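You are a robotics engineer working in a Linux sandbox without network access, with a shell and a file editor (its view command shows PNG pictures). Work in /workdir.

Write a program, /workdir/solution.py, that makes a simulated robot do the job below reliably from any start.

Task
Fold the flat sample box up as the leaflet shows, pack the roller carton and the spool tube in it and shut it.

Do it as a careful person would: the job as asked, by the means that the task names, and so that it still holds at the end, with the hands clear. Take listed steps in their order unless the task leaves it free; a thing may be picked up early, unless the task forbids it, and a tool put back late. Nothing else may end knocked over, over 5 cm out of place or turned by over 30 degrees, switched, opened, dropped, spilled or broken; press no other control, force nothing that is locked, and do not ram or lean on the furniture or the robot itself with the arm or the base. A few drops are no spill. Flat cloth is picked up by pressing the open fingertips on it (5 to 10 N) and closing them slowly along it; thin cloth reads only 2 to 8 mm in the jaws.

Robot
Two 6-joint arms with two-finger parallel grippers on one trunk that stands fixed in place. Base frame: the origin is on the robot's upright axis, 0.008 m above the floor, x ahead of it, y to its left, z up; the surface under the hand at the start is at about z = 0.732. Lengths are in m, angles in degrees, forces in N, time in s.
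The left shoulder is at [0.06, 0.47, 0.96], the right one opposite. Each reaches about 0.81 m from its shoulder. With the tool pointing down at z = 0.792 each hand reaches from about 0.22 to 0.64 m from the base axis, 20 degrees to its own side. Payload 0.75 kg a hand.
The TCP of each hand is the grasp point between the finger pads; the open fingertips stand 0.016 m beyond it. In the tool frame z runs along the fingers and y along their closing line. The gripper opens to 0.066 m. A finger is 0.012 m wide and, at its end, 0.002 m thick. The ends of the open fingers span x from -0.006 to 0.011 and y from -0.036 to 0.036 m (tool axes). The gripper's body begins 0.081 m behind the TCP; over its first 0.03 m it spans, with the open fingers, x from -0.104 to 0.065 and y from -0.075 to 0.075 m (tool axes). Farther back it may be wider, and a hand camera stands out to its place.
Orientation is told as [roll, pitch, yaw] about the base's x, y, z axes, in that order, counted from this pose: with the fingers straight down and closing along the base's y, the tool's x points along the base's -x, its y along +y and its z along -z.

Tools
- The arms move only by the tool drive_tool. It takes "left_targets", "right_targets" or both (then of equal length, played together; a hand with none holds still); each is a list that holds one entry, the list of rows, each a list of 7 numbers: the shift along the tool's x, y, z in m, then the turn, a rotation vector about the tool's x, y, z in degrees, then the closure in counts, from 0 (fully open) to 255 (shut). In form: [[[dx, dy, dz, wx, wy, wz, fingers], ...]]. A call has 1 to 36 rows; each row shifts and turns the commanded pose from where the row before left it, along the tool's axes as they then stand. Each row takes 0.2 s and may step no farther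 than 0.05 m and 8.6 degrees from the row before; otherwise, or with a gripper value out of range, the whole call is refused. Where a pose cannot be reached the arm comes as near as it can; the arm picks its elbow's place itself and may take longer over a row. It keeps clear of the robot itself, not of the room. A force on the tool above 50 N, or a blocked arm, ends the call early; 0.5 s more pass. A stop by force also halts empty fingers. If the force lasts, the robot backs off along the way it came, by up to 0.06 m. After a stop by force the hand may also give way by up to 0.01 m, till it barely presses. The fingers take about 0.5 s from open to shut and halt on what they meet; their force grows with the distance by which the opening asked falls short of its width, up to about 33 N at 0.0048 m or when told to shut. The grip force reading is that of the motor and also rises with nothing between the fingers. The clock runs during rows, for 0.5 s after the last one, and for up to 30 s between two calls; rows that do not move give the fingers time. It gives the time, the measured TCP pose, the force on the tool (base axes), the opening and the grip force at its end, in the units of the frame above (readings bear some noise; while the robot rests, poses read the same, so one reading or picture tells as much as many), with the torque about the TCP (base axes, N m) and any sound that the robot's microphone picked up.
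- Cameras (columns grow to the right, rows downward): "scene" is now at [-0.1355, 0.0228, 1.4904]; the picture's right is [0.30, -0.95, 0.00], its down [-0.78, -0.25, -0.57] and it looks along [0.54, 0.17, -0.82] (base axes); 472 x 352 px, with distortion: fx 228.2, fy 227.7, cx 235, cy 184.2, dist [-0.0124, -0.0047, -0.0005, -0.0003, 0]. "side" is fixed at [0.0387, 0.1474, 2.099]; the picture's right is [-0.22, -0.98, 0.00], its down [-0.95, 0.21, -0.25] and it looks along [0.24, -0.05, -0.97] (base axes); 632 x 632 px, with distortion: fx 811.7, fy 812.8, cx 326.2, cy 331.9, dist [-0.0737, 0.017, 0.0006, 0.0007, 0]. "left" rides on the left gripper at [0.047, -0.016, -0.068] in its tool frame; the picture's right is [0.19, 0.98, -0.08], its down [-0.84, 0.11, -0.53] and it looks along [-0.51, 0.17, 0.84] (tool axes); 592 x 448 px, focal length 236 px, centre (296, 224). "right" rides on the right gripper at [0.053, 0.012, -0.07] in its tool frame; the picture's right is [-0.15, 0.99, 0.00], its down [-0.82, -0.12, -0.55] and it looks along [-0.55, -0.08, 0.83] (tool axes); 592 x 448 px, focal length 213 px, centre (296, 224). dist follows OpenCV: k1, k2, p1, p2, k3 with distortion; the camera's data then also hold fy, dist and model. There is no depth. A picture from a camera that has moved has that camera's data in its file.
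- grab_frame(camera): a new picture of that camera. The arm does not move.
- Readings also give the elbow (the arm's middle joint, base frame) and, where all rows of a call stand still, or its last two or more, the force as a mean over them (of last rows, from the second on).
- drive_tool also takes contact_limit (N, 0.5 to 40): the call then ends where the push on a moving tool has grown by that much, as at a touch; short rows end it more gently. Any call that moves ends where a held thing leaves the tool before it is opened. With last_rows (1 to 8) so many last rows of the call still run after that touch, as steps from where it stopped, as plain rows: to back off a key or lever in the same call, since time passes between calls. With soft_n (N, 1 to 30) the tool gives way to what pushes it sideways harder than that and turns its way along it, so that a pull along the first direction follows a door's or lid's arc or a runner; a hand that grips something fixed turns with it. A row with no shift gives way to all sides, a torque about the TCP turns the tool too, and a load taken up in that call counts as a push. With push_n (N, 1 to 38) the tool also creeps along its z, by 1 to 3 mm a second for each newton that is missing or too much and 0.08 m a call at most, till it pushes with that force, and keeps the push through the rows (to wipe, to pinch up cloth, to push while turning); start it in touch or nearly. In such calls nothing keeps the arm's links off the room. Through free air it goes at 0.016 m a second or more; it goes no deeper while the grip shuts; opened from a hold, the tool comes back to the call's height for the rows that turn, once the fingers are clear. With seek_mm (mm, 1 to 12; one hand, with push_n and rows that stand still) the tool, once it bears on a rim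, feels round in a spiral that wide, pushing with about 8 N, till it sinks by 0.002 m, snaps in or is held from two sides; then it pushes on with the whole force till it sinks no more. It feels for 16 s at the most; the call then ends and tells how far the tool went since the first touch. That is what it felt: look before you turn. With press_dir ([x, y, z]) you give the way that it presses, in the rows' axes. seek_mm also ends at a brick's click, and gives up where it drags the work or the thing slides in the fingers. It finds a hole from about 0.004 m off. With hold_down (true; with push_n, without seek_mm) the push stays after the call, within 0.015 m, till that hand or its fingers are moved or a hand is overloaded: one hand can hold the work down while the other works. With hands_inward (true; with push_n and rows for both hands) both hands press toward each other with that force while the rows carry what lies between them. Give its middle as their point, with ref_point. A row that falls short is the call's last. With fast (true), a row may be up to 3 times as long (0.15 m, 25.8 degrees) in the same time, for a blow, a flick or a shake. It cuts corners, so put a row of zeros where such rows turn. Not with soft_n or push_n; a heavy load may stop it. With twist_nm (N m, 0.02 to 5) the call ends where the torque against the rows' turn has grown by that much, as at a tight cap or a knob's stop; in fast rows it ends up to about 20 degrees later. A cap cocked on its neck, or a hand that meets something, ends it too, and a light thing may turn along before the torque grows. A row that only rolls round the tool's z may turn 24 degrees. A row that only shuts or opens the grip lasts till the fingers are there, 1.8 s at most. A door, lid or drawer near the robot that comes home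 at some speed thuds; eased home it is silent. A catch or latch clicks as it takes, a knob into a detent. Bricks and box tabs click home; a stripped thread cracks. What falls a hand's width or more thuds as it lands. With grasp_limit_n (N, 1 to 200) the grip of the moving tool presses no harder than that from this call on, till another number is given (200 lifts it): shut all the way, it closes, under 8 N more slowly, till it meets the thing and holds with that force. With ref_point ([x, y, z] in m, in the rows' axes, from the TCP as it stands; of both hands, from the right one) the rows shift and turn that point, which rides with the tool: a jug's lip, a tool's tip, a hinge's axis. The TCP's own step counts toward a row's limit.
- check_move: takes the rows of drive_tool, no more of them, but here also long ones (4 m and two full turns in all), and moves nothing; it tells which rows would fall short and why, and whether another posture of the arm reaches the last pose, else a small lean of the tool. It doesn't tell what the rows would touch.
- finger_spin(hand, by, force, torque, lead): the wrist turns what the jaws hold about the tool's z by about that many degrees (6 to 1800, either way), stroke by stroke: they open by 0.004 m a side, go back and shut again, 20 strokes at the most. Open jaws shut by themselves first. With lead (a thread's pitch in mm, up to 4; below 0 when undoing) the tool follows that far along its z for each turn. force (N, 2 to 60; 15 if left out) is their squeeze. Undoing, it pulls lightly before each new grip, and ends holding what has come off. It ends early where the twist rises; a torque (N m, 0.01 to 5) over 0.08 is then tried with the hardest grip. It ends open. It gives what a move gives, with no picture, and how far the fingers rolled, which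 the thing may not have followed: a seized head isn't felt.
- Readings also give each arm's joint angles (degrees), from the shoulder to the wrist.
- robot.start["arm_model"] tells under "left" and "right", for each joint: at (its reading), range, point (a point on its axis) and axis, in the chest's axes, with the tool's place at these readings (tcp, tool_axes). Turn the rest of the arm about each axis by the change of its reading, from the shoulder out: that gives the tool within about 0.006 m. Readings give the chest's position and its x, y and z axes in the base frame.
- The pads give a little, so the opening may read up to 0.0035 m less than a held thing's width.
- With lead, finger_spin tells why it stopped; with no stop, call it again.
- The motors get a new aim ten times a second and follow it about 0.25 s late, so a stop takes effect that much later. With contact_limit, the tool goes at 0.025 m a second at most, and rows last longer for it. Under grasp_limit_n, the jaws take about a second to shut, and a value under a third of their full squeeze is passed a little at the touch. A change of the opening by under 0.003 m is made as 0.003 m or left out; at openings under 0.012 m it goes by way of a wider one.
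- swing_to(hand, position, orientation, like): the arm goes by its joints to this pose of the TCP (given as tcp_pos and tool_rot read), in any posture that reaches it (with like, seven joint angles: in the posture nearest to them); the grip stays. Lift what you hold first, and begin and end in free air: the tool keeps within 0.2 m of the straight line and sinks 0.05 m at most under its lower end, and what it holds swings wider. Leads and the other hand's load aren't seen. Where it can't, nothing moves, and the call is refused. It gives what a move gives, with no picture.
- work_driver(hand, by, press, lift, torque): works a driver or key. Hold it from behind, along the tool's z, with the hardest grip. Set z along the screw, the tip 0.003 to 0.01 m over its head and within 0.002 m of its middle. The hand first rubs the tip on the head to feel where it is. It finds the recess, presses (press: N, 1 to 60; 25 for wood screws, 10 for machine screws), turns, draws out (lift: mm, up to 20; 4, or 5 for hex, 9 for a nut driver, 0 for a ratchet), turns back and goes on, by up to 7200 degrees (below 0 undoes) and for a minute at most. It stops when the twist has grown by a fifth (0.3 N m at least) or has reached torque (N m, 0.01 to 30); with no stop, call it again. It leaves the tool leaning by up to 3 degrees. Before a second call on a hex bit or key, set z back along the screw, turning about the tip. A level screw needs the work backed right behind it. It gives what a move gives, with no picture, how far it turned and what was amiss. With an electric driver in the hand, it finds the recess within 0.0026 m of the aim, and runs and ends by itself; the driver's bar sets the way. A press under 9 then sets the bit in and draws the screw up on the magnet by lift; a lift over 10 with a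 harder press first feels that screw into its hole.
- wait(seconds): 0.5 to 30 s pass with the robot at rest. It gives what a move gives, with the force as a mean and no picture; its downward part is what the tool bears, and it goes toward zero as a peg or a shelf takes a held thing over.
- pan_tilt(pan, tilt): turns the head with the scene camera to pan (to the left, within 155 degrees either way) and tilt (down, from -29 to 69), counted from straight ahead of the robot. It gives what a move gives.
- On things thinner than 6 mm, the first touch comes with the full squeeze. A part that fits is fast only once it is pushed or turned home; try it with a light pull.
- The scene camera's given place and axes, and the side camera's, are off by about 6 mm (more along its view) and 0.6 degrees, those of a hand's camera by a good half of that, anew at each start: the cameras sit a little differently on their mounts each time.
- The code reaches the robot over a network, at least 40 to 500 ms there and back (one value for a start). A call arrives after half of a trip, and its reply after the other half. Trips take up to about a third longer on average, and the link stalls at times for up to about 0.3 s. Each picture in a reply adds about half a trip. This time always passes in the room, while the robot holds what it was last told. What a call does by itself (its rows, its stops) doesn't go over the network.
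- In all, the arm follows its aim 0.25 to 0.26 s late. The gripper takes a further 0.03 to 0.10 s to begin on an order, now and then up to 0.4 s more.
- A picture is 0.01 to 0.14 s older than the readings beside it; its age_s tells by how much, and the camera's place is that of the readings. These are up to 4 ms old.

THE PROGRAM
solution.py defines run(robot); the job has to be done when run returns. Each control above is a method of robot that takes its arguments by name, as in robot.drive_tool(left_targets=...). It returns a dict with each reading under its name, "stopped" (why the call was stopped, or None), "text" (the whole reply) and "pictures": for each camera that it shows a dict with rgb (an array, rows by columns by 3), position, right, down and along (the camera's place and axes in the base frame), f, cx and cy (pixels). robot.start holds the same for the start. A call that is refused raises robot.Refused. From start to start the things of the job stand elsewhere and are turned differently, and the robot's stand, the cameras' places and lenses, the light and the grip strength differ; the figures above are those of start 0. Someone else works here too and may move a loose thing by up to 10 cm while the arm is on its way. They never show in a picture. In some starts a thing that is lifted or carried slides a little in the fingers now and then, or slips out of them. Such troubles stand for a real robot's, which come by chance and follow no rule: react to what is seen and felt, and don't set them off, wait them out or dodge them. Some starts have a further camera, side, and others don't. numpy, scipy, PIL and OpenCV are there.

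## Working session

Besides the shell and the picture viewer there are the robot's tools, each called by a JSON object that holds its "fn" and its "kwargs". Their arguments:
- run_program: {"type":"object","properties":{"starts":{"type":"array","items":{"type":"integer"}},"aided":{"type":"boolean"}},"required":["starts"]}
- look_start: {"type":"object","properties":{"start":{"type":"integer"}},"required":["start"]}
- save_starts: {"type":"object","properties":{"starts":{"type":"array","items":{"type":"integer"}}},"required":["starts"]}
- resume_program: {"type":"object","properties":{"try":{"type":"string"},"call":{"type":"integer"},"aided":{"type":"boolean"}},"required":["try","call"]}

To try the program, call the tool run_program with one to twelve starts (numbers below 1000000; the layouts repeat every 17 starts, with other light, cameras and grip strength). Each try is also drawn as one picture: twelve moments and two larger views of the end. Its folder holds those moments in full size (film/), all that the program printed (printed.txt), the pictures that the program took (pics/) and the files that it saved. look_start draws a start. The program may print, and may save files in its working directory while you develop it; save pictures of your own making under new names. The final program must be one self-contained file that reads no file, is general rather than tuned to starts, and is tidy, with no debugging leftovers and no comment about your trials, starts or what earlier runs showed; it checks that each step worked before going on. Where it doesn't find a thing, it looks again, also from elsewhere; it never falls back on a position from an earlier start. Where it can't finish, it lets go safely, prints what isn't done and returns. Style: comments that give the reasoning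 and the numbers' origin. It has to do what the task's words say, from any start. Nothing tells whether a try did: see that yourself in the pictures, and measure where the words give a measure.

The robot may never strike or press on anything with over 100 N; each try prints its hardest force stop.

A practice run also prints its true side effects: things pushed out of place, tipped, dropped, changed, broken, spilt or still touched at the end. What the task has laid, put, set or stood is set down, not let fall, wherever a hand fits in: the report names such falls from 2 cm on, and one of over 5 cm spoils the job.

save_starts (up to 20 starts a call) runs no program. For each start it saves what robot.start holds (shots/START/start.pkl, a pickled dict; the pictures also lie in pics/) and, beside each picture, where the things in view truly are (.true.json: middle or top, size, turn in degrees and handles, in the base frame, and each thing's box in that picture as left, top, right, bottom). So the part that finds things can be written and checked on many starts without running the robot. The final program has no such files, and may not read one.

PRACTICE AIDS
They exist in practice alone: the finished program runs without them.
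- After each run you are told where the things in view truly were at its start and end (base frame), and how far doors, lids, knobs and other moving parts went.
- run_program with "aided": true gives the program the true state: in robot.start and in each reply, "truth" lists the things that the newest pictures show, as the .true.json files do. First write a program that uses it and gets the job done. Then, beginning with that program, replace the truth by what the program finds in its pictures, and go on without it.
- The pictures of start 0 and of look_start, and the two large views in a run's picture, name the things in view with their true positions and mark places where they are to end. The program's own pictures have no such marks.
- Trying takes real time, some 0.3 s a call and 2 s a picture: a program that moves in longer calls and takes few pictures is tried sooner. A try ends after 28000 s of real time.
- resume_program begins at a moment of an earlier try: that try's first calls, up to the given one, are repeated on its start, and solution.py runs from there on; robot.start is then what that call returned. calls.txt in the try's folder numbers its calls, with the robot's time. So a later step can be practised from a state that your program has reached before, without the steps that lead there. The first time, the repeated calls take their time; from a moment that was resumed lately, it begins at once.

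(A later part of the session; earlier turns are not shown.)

```bash
cd /workdir && cat src/f_fold.py
```

```text
# ---------------------------------------------------------------- folding

SIDES = ((1, "+"), (-1, "-"))
FLIPS = (1, -1)          # the two ways round in which a hand can take the same hold
KEEPS = 0.58             # the share of a bend that a crease keeps, when it is held for some seconds
# How far ahead the box lies: the far side is in reach only when the box is near, and the hand
# clears the robot's deck at the near side only when the box is far.
NEAR, MIDWAY, FAR = 0.32, 0.355, 0.385
OVERBEND = 130           # a crease goes no farther than 135 degrees


def press(newtons):
    return (0, 0, -newtons)


def carried(pose, here, there):
    """The pose of a hand that goes with the box from one place to another."""
    turn = rz(there[2] - here[2])
    return Pose([*there[:2], 0] + turn @ (pose.tip - [*here[:2], 0]), turn @ pose.axes, pose.opening, turn @ pose.push)


class Folder(Surveyor):
    """The leaflet's steps. Each goes by the crease angles as last seen, so it can be tried again."""

    def __init__(self, robot):
        super().__init__(robot)
        self.aside, self.slips = 0.0, 0

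    def require(self, **least):
        for crease, degrees in least.items():
            if self.est.angle(crease) < degrees:
                raise Stuck(f"the {crease} stays at {self.est.angle(crease):.0f} degrees")

    def rolled(self):
        return self.est.angle("top") + self.est.angle("inner")

    def shape(self, place=None, **degrees):
        """The panels' frames as they are, but for these creases and, if given, the box's place."""
        angles = {**self.est.angles(), **{c: a * DEG for c, a in degrees.items()}}
        x, y, yaw = self.place() if place is None else place
        return folded(angles, np.array([x, y, self.bench() + CARD / 2]), rz(yaw))

    def raised_sides(self):
        """Those that are steep enough for a finger to get under them."""
        return [side for side in ("side+", "side-") if self.est.angle(side) > 27]

    def station(self, x):
        """Where the box is worked on: between the shoulders, this far ahead."""
        return np.array([x, self.aside, 0])

    def choose_station(self):
        """Square before the robot, or as little aside as keeps the blank 20 mm off the leaflet."""
        def room(aside):
            return min(from_solid(self.obstacles["leaflet"], placed(EDGE_POINT, (FAR, aside, 0), self.bench())).min(), 0.02)
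        self.aside = max(np.arange(-8, 9) * 0.005, key=lambda aside: room(aside) - abs(aside) / 4)

    def pinch(self, hand, pose):
        self.move(0.05, rest=4, grasp_limit_n=HARD, **{hand: [pose, pose.but(opening=SHUT)]})
        if not 0.8 * MM < self.est.opening[hand] < CARD + 3 * MM:
            raise Stuck("the fingers have missed the card")

    def slide(self, hand, place):
        """Takes the box, which this hand has by a side, to (x, y, yaw). That side is lifted a
        little, as the soft arm would trail far behind if it pressed the card on the bench."""
        here, pose = self.place(), self.aim(hand).but()
        if not np.allclose(place, here):
            way = [carried(pose, here, at).but(2 * MM * EZ) for at in np.linspace(here, place, 5)]
            self.move(0.06, rest=1, **{hand: way + [carried(pose, here, place)]})
            self.est.x[self.est.at["place"]] = place
            self.est.loosen_box()

    def tipped(self, pose, y, degrees, place=None):
        """The pose of a hand that goes with the box as that tips about a line across it at y (mm)."""
        R, t = self.shape(place)["bottom"]
        turn, pivot = rot(degrees * DEG * R[:, 0]), t + y * MM * R[:, 1]
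        return Pose(pivot + turn @ (pose.tip - pivot), turn @ pose.axes, pose.opening)

    def bring(self, place, slack=1.0):
        """Fetches the box to (x, y, yaw) by a side, as nearly as there is room for."""
        for wider in (1, 2, 3):
            if (abs(wrap(place - self.place())) < max(slack, wider) * np.array([0.008, 0.011, 3 * DEG])).all():
                return
            for hand in HANDS:
                if self.aim(hand).push.any():
                    self.withdraw(hand, 0.07)
            angles = {side: self.est.angle(side) for side in self.raised_sides()}
            try:
                hand, _, goal = self.take_side(angles, HANDS, place)
            except Cramped:
                return
            self.slide(hand, goal)
            self.withdraw(hand, opening=0.04)
            for side, angle in angles.items():
                self.est.expect(side, angle, 3)
            self.inspect(hand)

    def best_place(self, x, options, path_of, touched, dislike=None, holding=(), trouble=0.0):
        """Where, near the station x, a step has the most room. The box may stay where it is if
        that adds less risk than the trouble of moving it."""
        here, least = self.place(), 1e9

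        def ease(place, start=self.station(x)):
            nonlocal least
            self.est.x[self.est.at["place"]] = place
            card = card_points(self.est.frames())
            gaps = [from_solid(planes, card).min() for planes in self.obstacles.values()]
            gaps.append(0.035 - self.off_bench(card[CARD_PANEL == 0]).max())
            cost = 3 * np.linalg.norm((place - start) * [1, 1, 0.25]) + np.exp(-np.array(gaps) / (6 * MM)).sum()
            cost += self.safest(options, path_of, touched, [carried(p, here, place) for p in holding], dislike,
                                least + trouble + 0.01 - cost)[1]
            least = min(least, cost)
            return -cost
        place, best = climb(ease, self.station(x), [0.012, 0.012, 4 * DEG], 1)
        return here if ease(here, here) > best - trouble else place

    def arrange(self, what, x, options, path_of, touched, dislike=None):
        """Chooses a way of doing a step, after moving the box if that is worth it."""
        options = list(options)
        if self.raised_sides() and self.safest(options, path_of, touched, (), dislike, 0.5)[0] is None:
            self.bring(self.best_place(x, options, path_of, touched, dislike, trouble=0.4))
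        return self.choose(what, options, path_of, touched, (), dislike)

    def bear_down(self, hand, pose, newtons):
        self.move(0.05, **{hand: [pose.but(5 * MM * EZ)] + [pose.but(push=press(k * newtons)) for k in (0, 0.3, 0.6, 1)]})

    def lever(self, x, sides):
        """One stroke at a side that lies too flat for a finger to get under it. One finger pins
        the bottom 12 mm from the crease, the other squeezes the side's cut edge, and the hand
        tilts inward, so no net force shoves the light blank."""
        def span(side):
            return (12 + 48 * math.cos(self.est.angle(side) * DEG)) * MM

        def pose(side, flip, along, lean, tilt, width, height=0, inset=12):
            _, at, out, _ = PANELS[side]
            hinge = np.cross(out, EZ)
            axes = rot(tilt * DEG * hinge) @ rot(lean * DEG * out) @ aimed(-EZ, flip * out)
            height += 1.5 + 5 * abs(math.sin(lean * DEG))
            return on_panel(self.est.frames()["bottom"], at / MM - inset * out + along * hinge + height * EZ, axes, width, -flip)

        def path(_, top, side, *hold):
            return [(pose(side, *hold, tilt, OPEN if tilt < 0 else span(side) - 2 * MM),
                     self.shape(**{side: self.est.angle(side) + max(tilt, 0)})) for tilt in (-3, top / 2, top)]

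        def dislike(hand, top, side, flip, along, lean):
            return ((40 - top) / 20 + abs(along) / 500 + abs(lean) / (40 if self.est.angle(side) < 8 else 200)
                    + 0.2 * (hand != self.busy))
        # Tilted by over 40 degrees, the sharp fingertip would dig into the card.
        hand, top, *hold = self.arrange(
            "lever up a side", x, itertools.product(HANDS, (40, 32), sides, FLIPS, (-50, -25, 0, 25, 50), (0, -10, 10, -20, 20)),
            path, ("bottom", *sides), dislike)
        angle, width = self.est.angle(hold[0]), span(hold[0])
        self.take_turn(hand)
        self.travel(hand, pose(*hold, -3.5, OPEN, 18 + 48 * math.sin(angle * DEG), 14))
        self.look(hand)
        # The pinning finger slides while the jaws close, so it presses hard only after that.
        self.bear_down(hand, pose(*hold, -3.5, OPEN, 0, 14), 10)
        self.move(0.05, rest=2, **{hand: pose(*hold, -3.5, width + MM, 0, 13).but(push=press(10))})
        self.move(0.05, rest=3, **{hand: [pose(*hold, -2, width + MM, 0, 13).but(push=press(n)) for n in (25, 40)]})
        # The arm gives more in some postures than in others; the pin needs a true 30 N.
        pin = np.clip(40 + (30 - self.force[hand][2]) / 0.7, 35, 65)

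        def stroke(tilt, share=1):
            return pose(*hold, tilt, width - (1.5 + 0.1 * tilt) * MM).but(opening=width - 16 * MM, push=press(share * pin))
        grip = (12, 15, 10, 18)[self.slips % 4]
        self.move(0.05, grasp_limit_n=grip, **{hand: [stroke(tilt) for tilt in [-2] * 7 + list(range(0, 21, 4))]})
        # From here on the press adds to the squeeze, and would pull the pin along.
        self.move(0.05, rest=12, grasp_limit_n=grip - 4,
                  **{hand: [stroke(tilt, 1.3 - tilt / 60) for tilt in range(24, top + 1, 4)]})
        # If the jaws have closed as far as they were told, they have slipped off the flat side.
        reached = angle + (14 if angle < 15 and self.est.opening[hand] < width - 13 * MM else top - 5)
        self.move(0.05, **{hand: stroke(20, 0.25)})
        self.move(0.05, grasp_limit_n=HARD,
                  **{hand: [pose(*hold, 15, opening, height) for opening, height in ((width - 4 * MM, 3), (OPEN, 6))]})
        self.withdraw(hand)
        self.est.expect(hold[0], max(KEEPS * reached, angle), 8)
        self.inspect(hand, 0)
        self.slips += self.est.angle(hold[0]) < angle + 5

    def take_side(self, sides, hands, goal, bend=90, partners=(), places=(-40, -20, 0, 20, 40), height=16, tip=(0, 0), **later):
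        """Squeezes a half-raised side upright between the fingers, in a way that leaves room to
        bend it on, to slide the box to the goal, and to tip it or to set later crease angles there. Gives
        the hand, its pose for any angle of the side, and how far it can take the box."""
        def pose(side, flip, along, lean, angle, opening=SHUT, place=None):
            _, at, out, _ = PANELS[side]
            return on_panel(self.shape(place, **{side: angle})[side], at / MM + height * out + along * EY,
                            rz(lean * DEG) @ aimed(-out, flip * EZ), opening)

        def astride(side, *hold):
            outward = 0.024 * math.cos(self.est.angle(side) * DEG)
            return pose(side, *hold, 90, 0.024 + 1.8 * outward).but(
                self.est.box_pose()[1] @ PANELS[side][2] * outward - 0.6 * outward * EZ)

        def path(_, share, side, *hold):
            there = here + share * miss
            stops = [(here, 90), (here, bend), ((here + there) / 2, 90), (there, 90)]
            return ([(astride(side, *hold), self.shape())]
                    + [(pose(side, *hold, angle, CARD, at), self.shape(at, **{side: angle})) for at, angle in stops]
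                    + [(self.tipped(pose(side, *hold, 90, CARD, there), *tip, there), self.shape(there, **{side: 90}, **later))])

        def dislike(hand, share, side, flip, along, lean):
            return 1.5 * (1 - share) + abs(along) / 300 + abs(lean) / 300 + 0.2 * (hand != self.busy)
        here, miss = self.place(), wrap(goal - self.place())
        hand, share, *hold = self.choose(
            "take a side", itertools.product(hands, (1, 0.6, 0.3), sides, FLIPS, places, (0, -10, 10, -20, 20, -30, 30, -45, 45)),
            path, ("bottom", *sides), partners, dislike)
        self.take_turn(hand)
        self.travel(hand, astride(*hold).but((71 - height) * MM * EZ))
        self.look(hand)
        self.move(0.05, **{hand: astride(*hold)})
        self.move(0.025, rest=3, **{hand: pose(*hold, 90)})
        self.est.expect(hold[0], 88, 6)
        if not 0.8 * MM < self.est.opening[hand] < 10 * MM:
            raise Stuck("the fingers have missed a side")
        return hand, functools.partial(pose, *hold), here + share * miss

    def raise_side(self, to_do):
        """Levers up a side, whichever has more room, until it can be pinched and overbent. The
        first is done where the blank lies; from then on it is a handle to move the blank by."""
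        for _ in range(8):
            low = [side for side in ("side+", "side-") if self.est.angle(side) < 62]
            if len(low) < to_do:
                return
            side = max(low, key=self.est.angle)
            x, next_x = (NEAR, FAR) if side == "side+" else (FAR, NEAR)
            if side not in self.raised_sides():
                self.lever(x, [s for s in low if s == side or self.est.angle(side) < 8])
                continue
            hand, pose, goal = self.take_side([side], HANDS, self.station(next_x if len(low) > 1 else MIDWAY), OVERBEND)
            self.move(0.05, **{hand: [pose(110), pose(OVERBEND)]})
            self.call("wait", seconds=7)
            self.move(0.05, **{hand: [pose(110), pose(90)]})
            self.slide(hand, goal)
            self.est.expect(side, KEEPS * OVERBEND, 8)
            self.withdraw(hand, opening=0.045)
            self.inspect(hand)
        raise Stuck("a side does not stay up")

    def holding_down(self, hand, places, work):
        """How to stand both open fingertips on the flat card, at one of these places along its
        middle, clear of the other hand's work. Gives a function for that pose."""
        def pose(y, yaw, lean):
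            return on_panel(self.est.frames()["bottom"], (0, y, 1.5 + 5 * abs(math.sin(lean * DEG))),
                            rz(yaw * DEG) @ ry(lean * DEG) @ DOWN, 0.04)
        flat = [n for n in NAMES if all(frames[n][0][2, 2] > 0.98 for _, frames in work)]
        work = [work[0], work[len(work) // 2], work[-1]]
        _, *hold = self.choose(
            "hold the box down", itertools.product([hand], places, range(0, 360, 15), (0, -15, 15, -25, 25, -35, 35)),
            lambda _, *hold: [(pose(*hold), frames) for _, frames in work], flat, [p for p, _ in work],
            lambda _, y, yaw, lean: abs(lean) / 300 + places.index(y) / 10)
        return functools.partial(pose, *hold)

    def bend(self, hand, panel, grips, degrees, stands, x, places, newtons):
        """Pinches a free panel by its faces and turns it about its crease. Each grip is a point
        of the flat blank (mm) and the heading in which the fingers come to it. To gain room,
        the hand may also move a crease below: a stand gives its first and last angle."""
        def shape(stand, share):
            spans = {**stand, panel: (None, degrees)}
            return self.shape(**{c: b + (1 - share) * ((a or self.est.angle(c)) - b) for c, (a, b) in spans.items()})

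        def pose(flip, grip, frames, opening=SHUT):
            """A light pull along the lid keeps that straight."""
< truncated lines 264-305 >
...][1] / MM)
        self.require(**{panel: KEEPS * degrees - 18})

    def fold_ears(self, end):
        hand, way, places = ("left", 1, (-190, -220)) if end == "front" else ("right", -1, (150, 140))
        self.bring(self.station(MIDWAY), 3)
        for s, tag in SIDES:
            grips = [(s * 116, way * 105, (s > 0) * 180 + s * way * slant) for slant in (-10, 0, 15, 30)]
            stands = [{}, {"side" + tag: (85, 85)}, {"side" + tag: (95, 88)}]
            if self.est.angle(end + " ear" + tag) < KEEPS * OVERBEND - 18:
                self.bend(hand, end + " ear" + tag, grips, OVERBEND, stands, MIDWAY, places, 12)
        self.withdraw(other(hand))

    def raise_front(self):
        """The right hand tips the blank by its far side, so that one finger of the left hand gets
        under the inner wall's edge. That finger walks the whole front up, close to the held side."""
        edge, tip = PANELS["inner"][3][:, 1].max() / MM - 2, (-160, 6)

        def shape(wall, roll, tilt):
            return self.shape(front=wall, top=0.6 * roll, inner=0.4 * roll)

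        def pose(flip, x, heading, wall, roll, tilt):
            R, t = folded({"front": wall * DEG, "top": 0.6 * roll * DEG, "inner": 0.4 * roll * DEG})["inner"]
            # Until the panel is steeper than the finger, its edge rides on the finger's face.
            # The tip stays 6 mm over the bench, on which it would jam.
            slope = max(wall + roll, 90 - tilt) * DEG
            rim = R @ [x, edge, -1.5] + t / MM
            point = rim - min(27, (rim[2] - 4.5) / math.sin(slope)) * rx(slope) @ EY
            axes = rz(heading * DEG) @ rx(-tilt * DEG) @ aimed(-EZ, flip * EY)
            # Of the roll's two creases, the one that gives first stays the softer one. That must be
            # the lower one, so the finger pushes near it and drags the wall straight.
            push = R @ ([0, np.interp(roll, (25, 50), (0, 7)), 11] if wall > 90 else [0, min(wall / 15 - 3, 0), min(wall / 8, 3)])
            frame = self.est.frames()["bottom"]
            return on_panel(frame, point, axes, 0.056 if wall < 15 else 0.036, flip).but(push=frame[0] @ push)

        def stages():
            wall, roll = max(self.est.angle("front"), 9), max(self.rolled(), 8)
            later = [(20, 12, 45), (35, 15, 45), (50, 15, 45), (65, 15, 40), (80, 15, 35), (90, 20, 30),
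                     (92, 35, 30), (92, 50, 28), (92, 70, 25)]
            return [(wall, roll, 45)] + [(w, max(r, roll), tilt) for w, r, tilt in later if w > wall]

        def work(_, *grip):
            return [(pose(*grip, *s), shape(*s)) for s in stages()[:1] + stages()[::-3][::-1]]

        def dislike(_, flip, x, heading):
            return (60 - x) / 50 + abs(heading) / 100
        options = list(itertools.product(["left"], FLIPS, (60, 45, 30), (0, -20, 20)))
        touched = ("bottom", "front", "top", "inner", "front ear+", "front ear-")
        _, hold, _ = self.take_side(["side+"], ["right"], self.best_place(FAR, options, work, touched, dislike), 90,
                                    [pose(1, 60, 0, *stages()[-1])], (-40, -20), tip=tip)
        self.slide("right", self.best_place(FAR, options, work, touched, dislike, [self.aim("right")], 0.4))
        _, *grip = self.choose("raise the front wall", options, work, touched, [self.aim("right")], dislike)
        outward = self.est.box_pose()[1][:, 1]
        self.travel("left", pose(*grip, *stages()[0]).but(0.035 * outward + 0.02 * EZ))
        self.look(*HANDS)
        first, *path = [pose(*grip, *s) for s in stages()]
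        self.move(0.04, left=first.but(0.035 * outward), right=self.tipped(hold(90), tip[0], tip[1] * (self.est.angle("front") < 9)))
        self.move(0.03, left=first.but())
        self.move(0.03, left=first, right=[hold(92), hold(92).but(push=press(25))])
        for crease, angle in (("front", 50), ("top", 20), ("inner", 6)):
            self.est.expect(crease, angle, 8)
        self.move(0.05, rest=10, left=path, right=[hold(92).but(push=press(25) - [0.5, 0.5, 0] * p.push) for p in path])
        self.move(0.06, left=[p.but() for p in path[::-1][:7]], right=hold(90).but(push=press(10)))
        self.withdraw("left")
        self.withdraw("right", 0.06, 0.04)
        self.est.expect("side+", KEEPS * OVERBEND, 3)
        self.take_turn("left")
        self.inspect("left", 40)
        self.require(front=30)

    def raise_back(self):
        """The left hand tips the box forward, so that the right one can take the flap by its
        faces. A push would fold the lid's crease, the weaker one. So the flap is pulled up and
        over, and bent back a little: both keep the lid straight."""
        def shape(back, lid, flap):
            return self.shape(back=back, lid=lid, flap=flap)

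        def pose(flip, slant, y, back, lid, flap, pull=0):
            frames = shape(back, lid, flap)
            return on_panel(frames["flap"], (1.2 * slant, y, 0), aimed(rz(slant * DEG) @ EY, flip * EZ),
                            SHUT).but(push=-pull * frames["lid"][0][:, 1])

        def astride(*grip):
            """Where the flap is once the box is tipped. The lid then sags by 3 degrees."""
            back, lid, flap = map(self.est.angle, ("back", "lid", "flap"))
            return self.tipped(pose(*grip, -280, back + tip[1] / 6, lid, flap), *tip).but(opening=0.06)
        # The flap has to be 0.1 m high for the hand's rail to clear the bench.
        tip = (74, min(self.est.angle("back") * 0.6 + self.est.angle("lid") * 0.45 - 18, 0))
        rise = [(21, 8, -10, 6), (28, 10, -13, 12), (42, 10, -14, 11), (60, 10, -14, 9), (75, 10, -14, 8), (92, 16, -14, 9)]
        fall = [(80, 8, 0, 2), (68, 5, 0, 0), (56, 3, 0, 0)]

        def work(_, *grip):
            return [(p, shape(*rise[0][:3])) for p in (astride(*grip).back(0.045), astride(*grip))] + [
                (pose(*grip, -280, *s), shape(*s[:3])) for s in rise]

        def dislike(_, flip, slant):
            return abs(slant) / 200
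        options, touched = list(itertools.product(["right"], FLIPS, (0, -10, -20, -30, -40))), ("lid", "flap")
        _, hold, goal = self.take_side(["side-"], ["left"], self.best_place(FAR, options, work, touched, dislike, trouble=0.4),
                                       places=(0, 20), tip=tip)
        self.slide("left", goal)
        _, *grip = self.choose("raise the back", options, work, touched, (), dislike)
        down = self.holding_down("left", (-10, 10), work("right", *grip))
        self.travel("right", astride(*grip).back(0.045))
        self.look(*HANDS)
        self.move(0.04, rest=2, left=[self.tipped(hold(90), tip[0], k * tip[1]) for k in (0.5, 1)])
        self.move(0.04, right=astride(*grip))
        self.pinch("right", astride(*grip).but(opening=0.02))
        self.withdraw("left", 0.07, 0.03)
        self.travel("left", down().back(0.1))
        rise = [s for s in rise if s[0] > self.est.angle("back")] or rise[-1:]
        self.move(0.06, left=down().back(0.035))
        self.move(0.04, left=down().but(5 * MM * EZ), right=pose(*grip, -280, *rise[0][:3]))
        self.bear_down("left", down(), 33)
        for crease, angle in (("back", 46), ("lid", 6), ("flap", 0)):
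            self.est.expect(crease, angle, 8)
        path = [pose(*grip, -280, *s) for s in rise]
        self.move(0.05, right=path, left=[down().but(push=press(33) - [0.5, 0.5, 0] * p.push) for p in path])
        for _, tag in SIDES:
            self.est.expect("back ear" + tag, 85, 4)
        self.call("wait", seconds=20)
        self.move(0.06, right=[pose(*grip, -280, *s) for s in fall], left=down().but(push=press(30)))
        self.withdraw("right", opening=0.03)
        self.take_turn("right")
        self.inspect("right", -100)
        self.require(back=25)

    def bend_wing(self, s, degrees, stands):
        grips = [(s * 106, y, 90 + s * slant) for slant in (25, 35, 45, 60) for y in (-228, -205)]
        self.bend("right", "wing+" if s > 0 else "wing-", grips, degrees, stands, FAR, (10, 25), 28)

    def fold_wings(self):
        """Wings and flap are bent only a little past square: their spring holds the lid shut."""
        for s, tag in SIDES:
            if self.est.angle("wing" + tag) < KEEPS * 103 - 18:
                self.bend_wing(s, 103, [{}, {"back": (None, 55)}])
        if self.est.angle("flap") < KEEPS * 93 - 18:
            self.bend("right", "flap", [(1.1 * slant, -280, 90 + slant) for slant in (0, -20, -30, -40, -50)], 93,
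                      [{"back": (None, a), "lid": (None, 0)} for a in (50, 45, 40, 35, 30)], FAR, (10, 25), 28)
        self.withdraw("left", 0.08)
        self.bring(np.array([FAR, 0, -5 * DEG]), 2.5)
        self.press_front()

    def on_inner_wall(self, wall, roll, axes, opening, finger, x=0):
        """One fingertip on the outside of the inner wall, 8 mm short of its tab's edge, with the
        front wall at one angle and the two creases above it at another, taken together."""
        R, t = folded({"front": wall * DEG, "top": roll * DEG / 2, "inner": roll * DEG / 2})["inner"]
        point = R @ [x, 170, -1.5] + t / MM
        push = R[:, 2] * (1.5 + roll / 20) if roll <= 90 else (0, (roll - 90) / 25, -8)
        frame = self.est.frames()["bottom"]
        return on_panel(frame, point, axes, opening, finger).but(push=frame[0] @ push)

    def roll_front(self):
        """While a side leans outward, its ear sticks up and jams the inner wall. So the right
        hand holds the far side upright, and the left one's spare finger pushes the near side in."""
        hand, x = "left", -47

        def pose(flip, wall, roll, heading, dip, lean, opening):
            """One finger on the inner wall; the other lies toward this heading, and dips."""
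            closing = rz(heading * DEG) @ ry(dip * DEG) @ EX
            along = rot(lean * DEG * closing) @ rz(heading * DEG) @ ry(dip * DEG) @ -EZ
            if opening is None:
                opening = (86 + x) / math.cos(dip * DEG) * MM
            return self.on_inner_wall(wall, roll, aimed(along, flip * closing), opening, -flip, x)

        def stages():
            """Up to where the inner wall lies level, 10 mm over the ears; there the side is pushed
            in. Then down, and round till the spare finger stands outside the front wall."""
            wall, roll = self.est.angle("front"), min(self.rolled(), 120)
            later = [((wall + 88) / 2, (roll + 60) / 2, 180, 18, 18, OPEN), (88, 60, 180, 25, 15, OPEN),
                     (88, 72, 180, 25, 10, OPEN), (88, 86, 180, 29, 10, OPEN), (88, 86, 180, 29, 10, None),
                     (88, 103, 180, 20, 5, None), (88, 120, 180, 10, 0, None), (88, 135, 180, 3, 0, None),
                     (88, 135, 180, 0, 0, OPEN), (88, 135, 150, -4, 0, OPEN), (88, 135, 120, -8, 0, OPEN),
                     (88, 135, 90, -12, 0, OPEN), (90, 135, 90, -12, 0, 0.047), (90, 150, 90, -12, 0, 0.039)]
            return [(max(wall - 22, 18), roll - 8, 180, 8, 15, OPEN)] + [(w + r - max(r, roll), max(r, roll), *rest) for w, r, *rest in later]

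        def work(_, flip):
            return [(pose(flip, *s), self.shape(front=s[0], top=s[1] / 2, inner=s[1] / 2)) for s in stages()[::2]]
        options = list(itertools.product([hand], FLIPS))
        touched = ("bottom", "front", "top", "inner", "front ear+", "front ear-", "side-")
        _, hold, _ = self.take_side(["side+"], ["right"], self.best_place(FAR, options, work, touched), 90,
                                    [pose(1, *stages()[-1])], (-40, -20))
        self.slide("right", self.best_place(FAR, options, work, touched, holding=[self.aim("right")]))
        self.move(0.05, right=hold(89).but(push=press(14)))
        self.est.expect("front", self.est.angle("front") - 4, 6)      # the far ear has come down on it
        _, flip = self.choose("roll the front wall", options, work, touched, [self.aim("right")])
        self.travel(hand, pose(flip, *stages()[0]).back(0.025))
        self.look("right", hand)
        path = [pose(flip, *s) for s in stages()]
        for crease, angle in (("front", 50), ("top", 55), ("inner", max(self.est.angle("inner"), 22))):
            self.est.expect(crease, angle, 8)
        self.move(0.04, rest=2, left=path[:5])
        # Too high, the spare finger would pass over the side; too low, the ears would stay caught.
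        level = [p.but(np.clip(-self.lag(hand)[2], -0.008, 0.005) * EZ, push=p.push) for p in path[4:6]]
        self.move(0.04, rest=7, left=level[:1] * 2 + level[1:])
        self.move(0.04, rest=2, left=path[6:])
        if self.lag(hand)[2] > 0.014:
            raise Stuck("an ear is in the way of the inner wall")
        self.est.expect("inner", 50, 8)
        # The hand leans, so that the squeeze lifts the inner wall's tabs over the bottom to their
        # slots. Each squeeze softens the crease that resists this.
        home = pose(flip, 90, 180, 90, -12, 0, 0.017)
        self.sounds.clear()
        for _ in range(4):
            self.move(0.02, rest=12, grasp_limit_n=HARD, left=home.but(0.012 * EZ, SHUT))
            self.move(0.02, right=hold(91).but(push=press(14)))
            for grip, newtons in ((12, 15), (12, 30), (12, 45), (8, 40), (5, 25)):
                self.move(0.02, rest=3, grasp_limit_n=grip, left=home.but(0.005 * EZ, SHUT, press(newtons)))
                if "".join(self.sounds).count("click") > 1:
                    break
            if "click" in "".join(self.sounds):
                self.set_locked()
                break
            self.move(0.02, rest=4, grasp_limit_n=HARD, left=[home.but(0.008 * EZ, 0.03), pose(flip, 90, 158, 90, -12, 0, 0.033)])
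        self.withdraw(hand, 0.07, 0.03)
        self.withdraw("right", 0.06, 0.03)
        self.take_turn(hand)
        self.inspect(hand, 30)
        self.require(front=80)

    def set_locked(self):
        self.locked = ("front", "top", "inner", "side+", "side-", "front ear+", "front ear-")
        for crease in self.locked:
            self.est.expect(crease, 89.5, 2)

    def lock_front(self):
        if self.est.angle("front") < 36:
            self.raise_front()
        if self.est.angle("front") < 80:
            self.bring(self.station(MIDWAY), 4)
            self.roll_front()
        self.press_front()

    def press_front(self):
        """Presses on the rolled wall's top, so that the tabs are fully home."""
        def pose(_, flip, lean):
            return on_panel(self.est.frames()["bottom"], (0, 70.8, 50), rx(lean * DEG) @ aimed(-EZ, flip * EX), 0.05)
        self.take_turn("left")
        way = self.choose("press the front wall", itertools.product(["left"], FLIPS, (0, -10)),
                          lambda *way: [(pose(*way), self.shape())], NAMES, dislike=lambda _, flip, lean: -lean / 50)
        self.travel("left", pose(*way).but(0.03 * EZ))
        self.look("left")
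        self.move(0.03, rest=10, left=[pose(*way).but(push=press(newtons)) for newtons in (0, 15, 35)])
        self.withdraw("left")
        self.set_locked()
```

```bash
cd /workdir && sed -n 260,310p src/f_fold.py && grep -n "def climb" -A22 src/*.py && cat t32.py && cat ed.py
```

```text
            return self.shape(**{c: b + (1 - share) * ((a or self.est.angle(c)) - b) for c, (a, b) in spans.items()})

        def pose(flip, grip, frames, opening=SHUT):
            """A light pull along the lid keeps that straight."""
            return on_panel(frames[panel], (*grip[:2], 0), aimed(rz(grip[2] * DEG) @ EX, flip * EZ),
                            opening).but(push=-4 * hangs_on(panel, "lid") * frames["lid"][0][:, 1])

        def astride(flip, grip, stand, back):
            axes = pose(flip, grip, shape(stand, 0)).axes
            return Pose(pose(flip, grip, self.shape()).tip - back * axes[:, 2], axes, 0.03)

        def path(_, flip, grip, stand):
            shapes = [shape(stand, share) for share in np.linspace(0, 1, 6)]
            return [(astride(flip, grip, stand, 0.04), self.shape())] + [(pose(flip, grip, s, CARD), s) for s in shapes]

        def dislike(_, flip, grip, stand):
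            return 0.18 * stands.index(stand)
        options, holder = list(itertools.product([hand], FLIPS, grips, stands)), other(hand)
        way = self.arrange("bend the " + panel, x, options, path, (panel,), dislike)
        if self.aim(holder).push.any():
            bearable = self.risk(hand, path(*way), (panel,)) + dislike(*way) + 0.35
            if self.safest(options, path, (panel,), [self.aim(holder)], dislike, bearable)[0] is None:
                self.withdraw(holder, 0.07)
        if not self.aim(holder).push.any():
            down = self.holding_down(holder, places, path(*way))
            self.take_turn(holder)
            self.travel(holder, down().back(0.06))
            self.look(holder)
            self.bear_down(holder, down(), newtons)
        _, *hold, stand = self.choose("bend the " + panel, options, path, (panel,), [self.aim(holder)], dislike)
        self.travel(hand, astride(*hold, stand, 0.04))
        self.look(hand)
        self.move(0.05, **{hand: astride(*hold, stand, 0)})
        self.pinch(hand, pose(*hold, shape(stand, 0)).but())
        self.move(0.06, **{hand: [pose(*hold, shape(stand, share)) for share in np.linspace(0, 1, 13)[1:]]})
        # A crease that is bent back comes forward again by 12 degrees at most.
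        eased = {c: (b, a or np.clip(self.est.angle(c), KEEPS * b, b + 12)) for c, (a, b) in stand.items()}
        eased[panel] = (degrees, max(KEEPS * degrees + 3, self.est.angle(panel)))
        for crease, (_, rest) in eased.items():
            if "side" not in crease:
                self.est.expect(crease, rest - 2, 8 if crease == panel else 5)
        self.call("wait", seconds=6)
        self.move(0.06, **{hand: [pose(*hold, self.shape(**{c: a + k * (b - a) for c, (a, b) in eased.items()}))
                                  for k in np.linspace(0.2, 1, 5)]})
        self.withdraw(hand, opening=0.024)
        self.inspect(hand, 0.6 * PANELS[panel][1][1] / MM)
        self.require(**{panel: KEEPS * degrees - 18})

    def fold_ears(self, end):
        hand, way, places = ("left", 1, (-190, -220)) if end == "front" else ("right", -1, (150, 140))
        self.bring(self.station(MIDWAY), 3)
src/e_look.py:32:def climb(score, x, steps, halvings):
src/e_look.py-33-    """Compass search for the highest score, along the axes or along the rows of a matrix."""
src/e_look.py-34-    x, best = np.array(x, float), score(x)
src/e_look.py-35-    steps = np.diag(steps) if np.ndim(steps) == 1 else steps
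src/e_look.py-36-    for k in range(halvings):
src/e_look.py-37-        for _ in range(12):
src/e_look.py-38-            before = best
src/e_look.py-39-            for step in steps / 2 ** k:
src/e_look.py-40-                for trial in (x + step, x - step):
src/e_look.py-41-                    if (value := score(trial)) > best:
src/e_look.py-42-                        x, best = trial, value
src/e_look.py-43-                        break
src/e_look.py-44-            if best == before:
src/e_look.py-45-                break
src/e_look.py-46-    return x, best
src/e_look.py-47-
src/e_look.py-48-
src/e_look.py-49-class View:
src/e_look.py-50-    """The rays of a picture that the robot does not hide, on a grid of every so many pixels."""
src/e_look.py-51-
src/e_look.py-52-    def __init__(self, pic, est):
src/e_look.py-53-        self.pic, self.step, self.card = pic, 4 if pic.camera in HANDS else 2, est.card_mask(pic)
src/e_look.py-54-        grid = np.stack(np.meshgrid(*(np.arange(0, n, self.step) for n in pic.size)), -1)
import sys
s=open('dry.py').read(); exec(s[:s.index('for i in [int(a)')])
class D2(Dry):
    def best_place(s,x,options,path_of,touched,dislike=None,holding=(),trouble=0):
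        if s.k==8:
            here=s.place().copy()
            for yaw in (0,-10,-20):
              for y in (.04,.07):
                for xx in (.34,.37,.4):
                    s.est.x[s.est.at['place']]=(xx,y,yaw*DEG); o,c=s.safest(options,path_of,touched,(),dislike,1e9); m={}
                    card=card_points(s.est.frames())
                    if o:
                        for p,f in path_of(*o):
                            for n,v in s.margins(o[0],p,f,touched,()): m[n]=min(m.get(n,99),v)
                    print(xx,y,yaw,o and o[1:],'%.1f'%c,*('%s=%.0f'%nv for nv in m.items() if nv[1]<15),'edge %.0f'%(s.off_bench(card[CARD_PANEL==0]).max()*1000),[round(from_solid(p,card).min()*1000) for p in s.obstacles.values()])
            sys.exit()
        return Dry.best_place(s,x,options,path_of,touched,dislike,holding,trouble)
job=D2(Fake(5)); job.T=truth(5)
for job.k,(name,step) in enumerate(job.steps()): step()
def sub(f,a,b):
    f='/workdir/'+{'a':'src/a_geom.py','b':'src/b_vision.py','c':'src/c_motion.py','d':'src/d_plan.py','e':'src/e_look.py','f':'src/f_fold.py','g':'src/g_pack.py'}.get(f,f)
    s=open(f).read(); assert s.count(a)==1,(f,s.count(a),a); open(f,'w').write(s.replace(a,b))
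def between(f,a,b,new):
    p='/workdir/'+{'d':'src/d_plan.py','e':'src/e_look.py','f':'src/f_fold.py','g':'src/g_pack.py','c':'src/c_motion.py','b':'src/b_vision.py'}[f]; s=open(p).read(); assert s.count(a)==1,a; i=s.index(a); j=s.index(b,i); open(p,'w').write(s[:i]+new+s[j:])
```

```bash
cd /workdir && cat src/g_pack.py
```

```text
# ---------------------------------------------------------------- packing and shutting

def outside(frames, panel, x, y):
    """A point (mm, as on the flat blank) of a panel's outer face, and the way out from it."""
    R, t = frames[panel]
    return t + R @ [x * MM, y * MM, -CARD / 2], -R[:, 2]


def spanning(first, second, flip, roll):
    """The pose with one fingertip on each of two faces. The fingers point as far down as they
    can, and are then rolled about the line between their tips."""
    closing = unit(second[0] - first[0])
    along = rot(roll * DEG * closing) @ unit(closing * closing[2] - EZ)
    # A finger's end is 10 mm wide, so one corner touches before its middle does.
    a, b = (p + n * 5 * MM * abs(n @ np.cross(closing, along)) for p, n in (first, second))
    closing = unit(b - a)
    axes = aimed(along - closing * (along @ closing), flip * closing)
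    return Pose((a + b) / 2 - 3.4 * MM * axes[:, 0], axes, np.linalg.norm(b - a))


class Job(Folder):

    def carry(self, name, goals, costs, height, lift):
        """Takes an item across its width and sets it down at the best of these places."""
        width = ITEMS[name][1]

        def pose(flip, lean, tilt, along, place, level, opening=min(width + 0.024, OPEN)):
            above = 6 + 5 * abs(math.sin(lean * DEG)) + opening / MM / 3 * abs(math.sin(tilt * DEG))
            return on_panel((rz(place[2]), np.array([*place[:2], level])), (along, 0, above),
                            rx(tilt * DEG) @ ry(lean * DEG) @ aimed(-EZ, flip * EY), opening)

        def path(grip, goal):
            place, level = self.items[name]
            way = np.linspace(place, planned + wrap(goal - planned), 5)
            return [pose(*grip, place, level), *(pose(*grip, at, self.bench() + lift) for at in way),
                    pose(*grip, goal, height, width + 0.01)]

        def awkward(flip, lean, tilt, along):
            return abs(lean) / 200 + abs(tilt) / 20 + abs(along) / 100
        for _ in range(4):
            frames, planned = self.est.frames(), self.items[name][0]
            grips = {h: sorted((self.risk(h, [(pose(*g, *self.items[name]), frames)], (name, "bottom"), (), 2.5) + awkward(*g), g)
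                               for g in itertools.product(FLIPS, (0, -15, 15, -30, 30, -37, 37, -45, 45), (0, -12, 12, -22, 22), (0, -22, 22)))
                     for h in HANDS}
            ways = [(h, g, k, turn) for h in HANDS for cost, g in grips[h][:20] if cost < 2.5
                    for k in range(len(goals)) for turn in (0, math.pi)]
            hand, grip, k, turn = self.choose(
                "carry the " + name, ways, lambda _, g, k, turn: [(p, frames) for p in path(g, goals[k] + [0, 0, turn])],
                (name, "bottom"), dislike=lambda _, g, k, turn: awkward(*g) + costs[k], limit=3.5)
            self.take_turn(hand)
            self.travel(hand, pose(*grip, *self.items[name]).back(0.09))
            if self.still_there(name, hand, planned):
                self.move(0.06, rest=2, **{hand: pose(*grip, *self.items[name]).but(0.028 * EZ)})
                if self.still_there(name, hand, planned):
                    break
        else:
            raise Stuck("the " + name + " is not where it was")
        first, *rest = path(grip, goals[k] + [0, 0, turn])
        self.move(0.04, rest=1, **{hand: [first.but(0.024 * EZ), first]})
        # Light card, so a light grip: 8 N carries it with a wide margin.
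        self.move(0.05, rest=8, grasp_limit_n=8, **{hand: first.but(opening=SHUT)})
        try:
            for leg, speed in ((rest[:1], 0.05), (rest[1:-1], 0.1), (rest[-1:], 0.05)):
                if abs(self.est.opening[hand] - width) > 0.007:
                    raise Stuck("the " + name + " is not in the fingers")
                self.move(speed, rest=1, go_on=0, **{hand: [p.but(opening=SHUT) for p in leg]})
        finally:
            self.put_item(name, np.array([*self.tip(hand)[:2], goals[k][2]]))
        self.withdraw(hand, lift + 0.01, width + 0.01)

    def still_there(self, name, hand, planned):
        """Looks at an item from above; if it has gone, seeks it. Where one of its ends is out
        of view, its place along itself stays as it was."""
        before = self.items[name][0]
        shown = self.find_item(name, self.view(hand))
        if not shown:
            self.park(hand)
            self.locate(name)
            return False
        place = self.items[name][0]
        place[2] = planned[2] + wrap(2 * (place[2] - planned[2])) / 2
        along = rz(place[2])[:, 0]
        if shown < 0.8 and abs((place - before) @ along) < 0.025:
            place -= (place - before) @ along * along
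        self.put_item(name, place)
        return (abs(place - planned) < [0.02, 0.02, 15 * DEG]).all()

    def set_aside(self, name, zone):
        """Puts an item on a free spot of the bench, outside this outline and in easy reach."""
        edge, place = rim(item_corners(name)[[0, 2, 6, 4]], 6, 0)[0], self.items[name][0]
        spots = np.mgrid[0.26:0.7:0.02, -0.1:0.6:0.02, 0:math.pi:30 * DEG].reshape(3, -1).T
        points = np.array([placed(edge, spot, self.bench()) for spot in spots])
        second, = set(ITEMS) - {name}
        reach = np.linalg.norm(spots[:, :2] - SHOULDER["left"][:2], axis=1)
        room = np.min([clearance(zone, points), clearance(placed(item_corners(second), *self.items[second]), points),
                       -self.off_bench(points).max(1), points[..., 0].min(1) - 0.2, reach - 0.2,
                       [from_solid(self.obstacles["leaflet"], p).min() - 0.04 for p in points]], 0)
        cost = 10 * np.maximum(0.05 - room, 0) + np.linalg.norm(spots[:, :2] - place[:2], axis=1) + 3 * np.maximum(reach - 0.54, 0)
        some = np.argsort(cost)[np.r_[:16, 16:256:8]]
        self.carry(name, spots[some], 5 * (cost[some] - cost.min()), self.bench(), 0.032)
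        self.locate(name)

    def make_room(self):
        """Moves the items out of the way that the blank will take."""
        self.choose_station()
        # The hand that raises the front needs 60 mm of clear bench before the inner wall's edge.
        needed = np.r_[EDGE_POINT, brick((20, 90), (235,), (0,))]
        zone = np.vstack([placed(EDGE_POINT, self.place(), 0)] + [placed(needed, self.station(x), 0) for x in (NEAR, FAR)])
        for name in ITEMS:
            if clearance(zone, placed(rim(item_corners(name)[[0, 2, 6, 4]], 6, 0)[0], *self.items[name])) < 0.015:
                self.set_aside(name, zone)

    def first_side(self):
        self.calibrate("right", [(0.32, 15, 0), (0.24, 30, 60)])
        for hand, s in (("right", 1), ("left", -1)):
            self.calibrate(hand, [(0.2, 30, 90 * s), (0.21, 45, -30 * s), (0.21, 15, 150 * s)])
        self.raise_side(2)

    def second_side(self):
        """The blank now lies where the rest is done, so the arms' errors are taken there too."""
        for hand in (self.busy, other(self.busy)):
            s = 1 if hand == "right" else -1
            self.calibrate(hand, [(0.2, 0, -30 * s), (0.2, 15, 90 * s)])
        self.raise_side(1)

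    def pack(self, name, y):
        """Lays an item across the box, clear of where the wings and the flap will come down."""
        def packed():
            middle, axes = self.est.box_pose()
            corners = (placed(item_corners(name), *self.items[name]) - middle) @ axes
            return (abs(corners[:, :2] - [0, -2 * MM]) < [0.077, 0.059]).all() and abs(corners[:, 1].mean() - y * MM) < 0.014
        for _ in range(3):
            middle, axes = self.est.box_pose()
            if not packed():
                try:
                    self.carry(name, [np.array([*(middle + y * MM * axes[:, 1])[:2], self.place()[2]])], [0], self.bench() + CARD, 0.062)
                except Cramped:
                    self.set_aside(name, card_points(self.est.frames()))
            self.inspect(self.busy, 0)
            if not self.find_item(name, self.view(self.busy)):
                self.locate(name)
            if packed():
                return
        raise Stuck("the " + name + " does not lie flat in the box")

    def on_wing(self, s, flip, roll, back, lid, wing, squeeze=0):
        """One fingertip on the lid and the other on a wing, near its free edge."""
        frames = self.shape(back=back, lid=lid, **{"wing+": wing, "wing-": wing})
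        pose = spanning(outside(frames, "lid", s * (56 - wing / 4), -222),
                        outside(frames, "wing+" if s > 0 else "wing-", s * 111, -222), flip, s * roll)
        return pose.but(push=frames["bottom"][0] @ [-s * squeeze, 0, 0] + 2.5 * frames["lid"][0][:, 2]), frames

    def tuck_wings(self):
        """The wings pass inside the sides only while both are pushed past square, and that has
        to be done while the lid is still steep. The hands' pushes cancel, so the box stays put."""
        goal = np.array([MIDWAY, 0, -18 * DEG])
        _, hold, _ = self.take_side(["side-"], ["left"], goal, places=(20,), height=38, back=90, lid=44)
        self.slide("left", goal)
        self.move(0.05, left=hold(90).but(push=press(15)))

        def rise(flip, last_roll):
            back, lid = self.est.angle("back"), self.est.angle("lid")
            stages = np.linspace((back, lid), (78, 30), 5)
            return [self.on_wing(1, flip, np.interp(b + l, (45, 85, 108), (72, 58, last_roll)), b, l, 45) for b, l in stages]
        # Back wall, lid, wings, and the push on the wings. The back wall lags if the lid's crease is soft.
        squeeze = [(78, 30, 45), (77, 28, 65, 1), (76, 26, 85, 4), (76, 26, 103, 6), (84, 38, 103, 6), (88, 50, 103, 6), (89, 58, 103, 6)]
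        touched = ("lid", "wing+", "wing-")
        _, *far = self.choose("raise the lid", itertools.product(["right"], FLIPS, (45, 55, 35)),
                              lambda _, *way: rise(*way) + [self.on_wing(1, *way, 90, 62, 100)], touched,
                              dislike=lambda _, flip, roll: abs(roll - 50) / 100)
        path = [pose for pose, _ in rise(*far)]
        self.travel("right", path[0].back(0.025), touched)
        self.look(*HANDS)
        path = [pose for pose, _ in rise(*far)]
        soft = self.est.angle("lid") - 12
        for crease, angle in (("back", 78 - 0.7 * soft), ("lid", 30 + soft), ("back ear+", 85), ("back ear-", 85)):
            self.est.expect(crease, angle, 6)
        self.move(0.05, right=path)
        self.withdraw("left", 0.07, 0.024)
        _, *near = self.choose("reach the near wing", itertools.product(["left"], FLIPS, (5, -5, 15)),
                               lambda _, *way: [self.on_wing(-1, *way, *s) for s in squeeze[::3]],
                               touched, self.on_wing(1, *far, *squeeze[3])[:1])
        self.travel("left", self.on_wing(-1, *near, 76, 26, 45)[0].back(0.04), touched)
        self.look(*HANDS)

        def together(*stages):
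            self.move(0.03, rest=1, right=[self.on_wing(1, *far, *s)[0] for s in stages],
                      left=[self.on_wing(-1, *near, *s)[0] for s in stages])
        together(*squeeze)
        # Wings that sit on the sides hold the hands up, or else spread and slip out from under them.
        left, right = (self.lag(hand) @ self.est.box_pose()[1] for hand in HANDS)
        if min(left[2], right[2]) > 0.007 or left[0] - right[0] > 0.016:
            for crease, angle in (("back", 48), ("lid", 30), ("wing+", 40), ("wing-", 40)):
                self.est.expect(crease, angle, 10)
            raise Stuck("a wing sits on a side")
        together((90, 62, 98, 5), (90, 62, 70))
        for crease, angle in (("back", 88), ("lid", 64), ("wing+", 87), ("wing-", 87), ("back ear+", 90), ("back ear-", 90)):
            self.est.expect(crease, angle, 3)
        self.withdraw("left")

    def on_lid(self, flip, roll, lid, newtons):
        """The second finger comes down on the front wall, so the lid ends flush with that."""
        frames = self.shape(back=90, lid=lid)
        return spanning(outside(frames, "lid", 0, -235), outside(frames, "lid", 0, -268), flip, roll).but(push=press(newtons))

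    def tuck_flap(self):
        """One finger lowers the lid while the other holds the flap past square. The right hand
        takes that push from behind the back wall."""
        def shape(lid, flap):
            return self.shape(back=90, lid=lid, flap=flap)

        def on_flap(flip, roll, lid, flap, squeeze=0, depth=26):
            frames = shape(lid, flap)
            pose = spanning(outside(frames, "lid", 0, -215), outside(frames, "flap", 0, -260.3 - depth), flip, roll)
            return pose.but(push=frames["bottom"][0] @ [0, -squeeze, -3 - 3 * (lid > 70)])

        def behind(flip, roll, newtons=0):
            frames = self.shape(back=90)
            return spanning(outside(frames, "back", -28, -108), outside(frames, "back", 28, -108),
                            flip, roll).but(push=newtons * frames["bottom"][0][:, 1])
        lid = self.est.angle("lid")
        _, *way = self.choose("tuck the flap in", itertools.product(["left"], FLIPS, (0, -15, 15, -30, 30)),
                              lambda _, *way: [(on_flap(*way, *s), shape(*s)) for s in ((lid, 50), (77, 103))], NAMES,
                              [self.aim("right")], lambda _, flip, roll: abs(roll) / 200)
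        self.travel("left", on_flap(*way, lid, 50).but(0.03 * EZ))
        self.look("left")
        self.require(back=72, lid=54)
        lid = max(self.est.angle("lid") + self.est.angle("back") - 90, 62)
        self.move(0.04, left=on_flap(*way, lid, 50))
        self.withdraw("right")
        _, *prop = self.choose("back the box", itertools.product(["right"], FLIPS, (50, 40, 60)),
                               lambda _, *prop: [(behind(*prop), self.shape(back=90))], NAMES, [self.aim("left")])
        self.travel("right", behind(*prop).back(0.03))
        self.look(*HANDS)
        self.move(0.04, right=behind(*prop))
        stages = [(lid, 80, 4), (lid + 1, 103, 7), (70, 103, 7), (77, 101, 7)]
        self.move(0.03, left=[on_flap(*way, *s) for s in stages], right=[behind(*prop, s[2] + 3) for s in stages])
        self.move(0.03, left=[on_flap(*way, 79, 70, 0, 12), on_flap(*way, 80, 0, 0, 12)], right=behind(*prop, 2))
        self.move(0.03, rest=25, left=[self.on_lid(*way, *s) for s in ((82, 4), (86, 6), (90, 8), (90, 16))],
                  right=[behind(*prop, newtons) for newtons in (2, 3, 5, 10)])
        self.withdraw("right")

    def press_lid(self):
        lid = min(self.est.angle("lid"), 84)
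        _, *way = self.choose("press the lid", itertools.product(["left"], FLIPS, (0, -15, 15)),
                              lambda _, *way: [(self.on_lid(*way, lid, 0), self.shape())], NAMES)
        self.travel("left", self.on_lid(*way, lid, 0).but(0.03 * EZ))
        self.look("left")
        self.move(0.03, rest=25, left=[self.on_lid(*way, *s) for s in ((lid, 4), (90, 8), (90, 20))])

    def shut(self):
        angle = self.est.angle
        for name in ITEMS:
            self.obstacles.pop(name, None)       # they lie below the rim, and go where the box goes
        if angle("back") + angle("lid") < 138:
            # Lying low, the back wall catches under its ears. Nor does a push on a limp lid raise it.
            if angle("back") < 26 or angle("lid") > 30:
                self.bend_wing(1, 65, [{"back": (None, a), "lid": (None, 0)} for a in (88, 75, 65)])
                self.withdraw("left", 0.08)
            if min(angle("wing+"), angle("wing-")) < 40:
                self.fold_wings()
            self.tuck_wings()
        for _ in range(2):
            if angle("lid") < 76 or angle("flap") < 70:
                self.tuck_flap()
            else:
                self.press_lid()
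            flush = self.lag("left")[2] < 0.004
            self.withdraw("left")
            for crease in CREASES:
                self.est.expect(crease, 89, 6 if hangs_on(crease, "lid") else 1.5)
            self.take_turn("left")
            self.inspect("left", 20, (50, 35, 15))
            if flush and angle("lid") > 86:
                break
        self.require(back=82, lid=80 if flush else 86, flap=55, **{"wing+": 55, "wing-": 55})

    def let_go(self):
        """Sets down an item that is in the fingers, frees both hands and draws them back."""
        for hand in HANDS:
            pose = Pose(*self.est.hand_pose(hand), self.aim(hand).opening)
            if np.linalg.norm(pose.tip - PARKED[hand].tip) < 0.03:
                continue
            if pose.opening == SHUT and self.est.opening[hand] > 0.016 and any(
                    np.linalg.norm(pose.tip[:2] - place[:2]) < 0.02 for place, _ in self.items.values()):
                with contextlib.suppress(Stuck):
                    self.move(0.03, contact_limit=8, **{hand: pose.but((self.bench() + 0.009 - pose.tip[2]) * EZ)})
            with contextlib.suppress(Stuck):
                self.withdraw(hand, 0.07, min(self.est.opening[hand] + 0.024, OPEN))
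            self.swing(hand, self.aim(hand).but(max(self.bench() + 0.16 - self.aim(hand).tip[2], 0.02) * EZ))
            self.swing(hand, PARKED[hand])
        for crease in CREASES:
            if self.est.angle(crease) > 5:
                self.est.expect(crease, self.est.angle(crease), 8)

    def steps(self):
        return [("find the things on the bench", self.survey),
                ("clear the room that the blank needs", self.make_room),
                ("fold up the first side", self.first_side),
                ("fold up the second side", self.second_side),
                ("fold in the back ears", lambda: self.fold_ears("back")),
                ("fold in the front ears", lambda: self.fold_ears("front")),
                ("fold up the front wall", self.raise_front),
                ("roll the front wall over into its slots", self.lock_front),
                ("fold up the back wall", self.raise_back),
                ("fold in the wings and the flap", self.fold_wings),
                ("pack the roller carton", lambda: self.pack("roller carton", 14)),
                ("pack the spool tube", lambda: self.pack("spool tube", -39)),
                ("shut the lid", self.shut)]

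    def attempt(self, step, tries=4):
        """Does a step. After a mishap it lets go, looks at how things stand and tries again.
        Gives the last mishap if the step is still not done."""
        mishap = None
        for _ in range(tries):
            try:
                if mishap and self.bench_edges is not None:
                    self.inspect(self.busy)
                return step()
            except (Stuck, self.robot.Refused) as why:
                mishap = str(why)
                with contextlib.suppress(self.robot.Refused):
                    self.let_go()
        return mishap


def run(robot):
    job = Job(robot)
    steps = job.steps()
    for number, (_, step) in enumerate(steps):
        if mishap := job.attempt(step):
            print(f"Stopped: {mishap}. Not done: {'; '.join(name for name, _ in steps[number:])}.")
            return
    job.let_go()
    print("The box is folded, packed and shut.")
```

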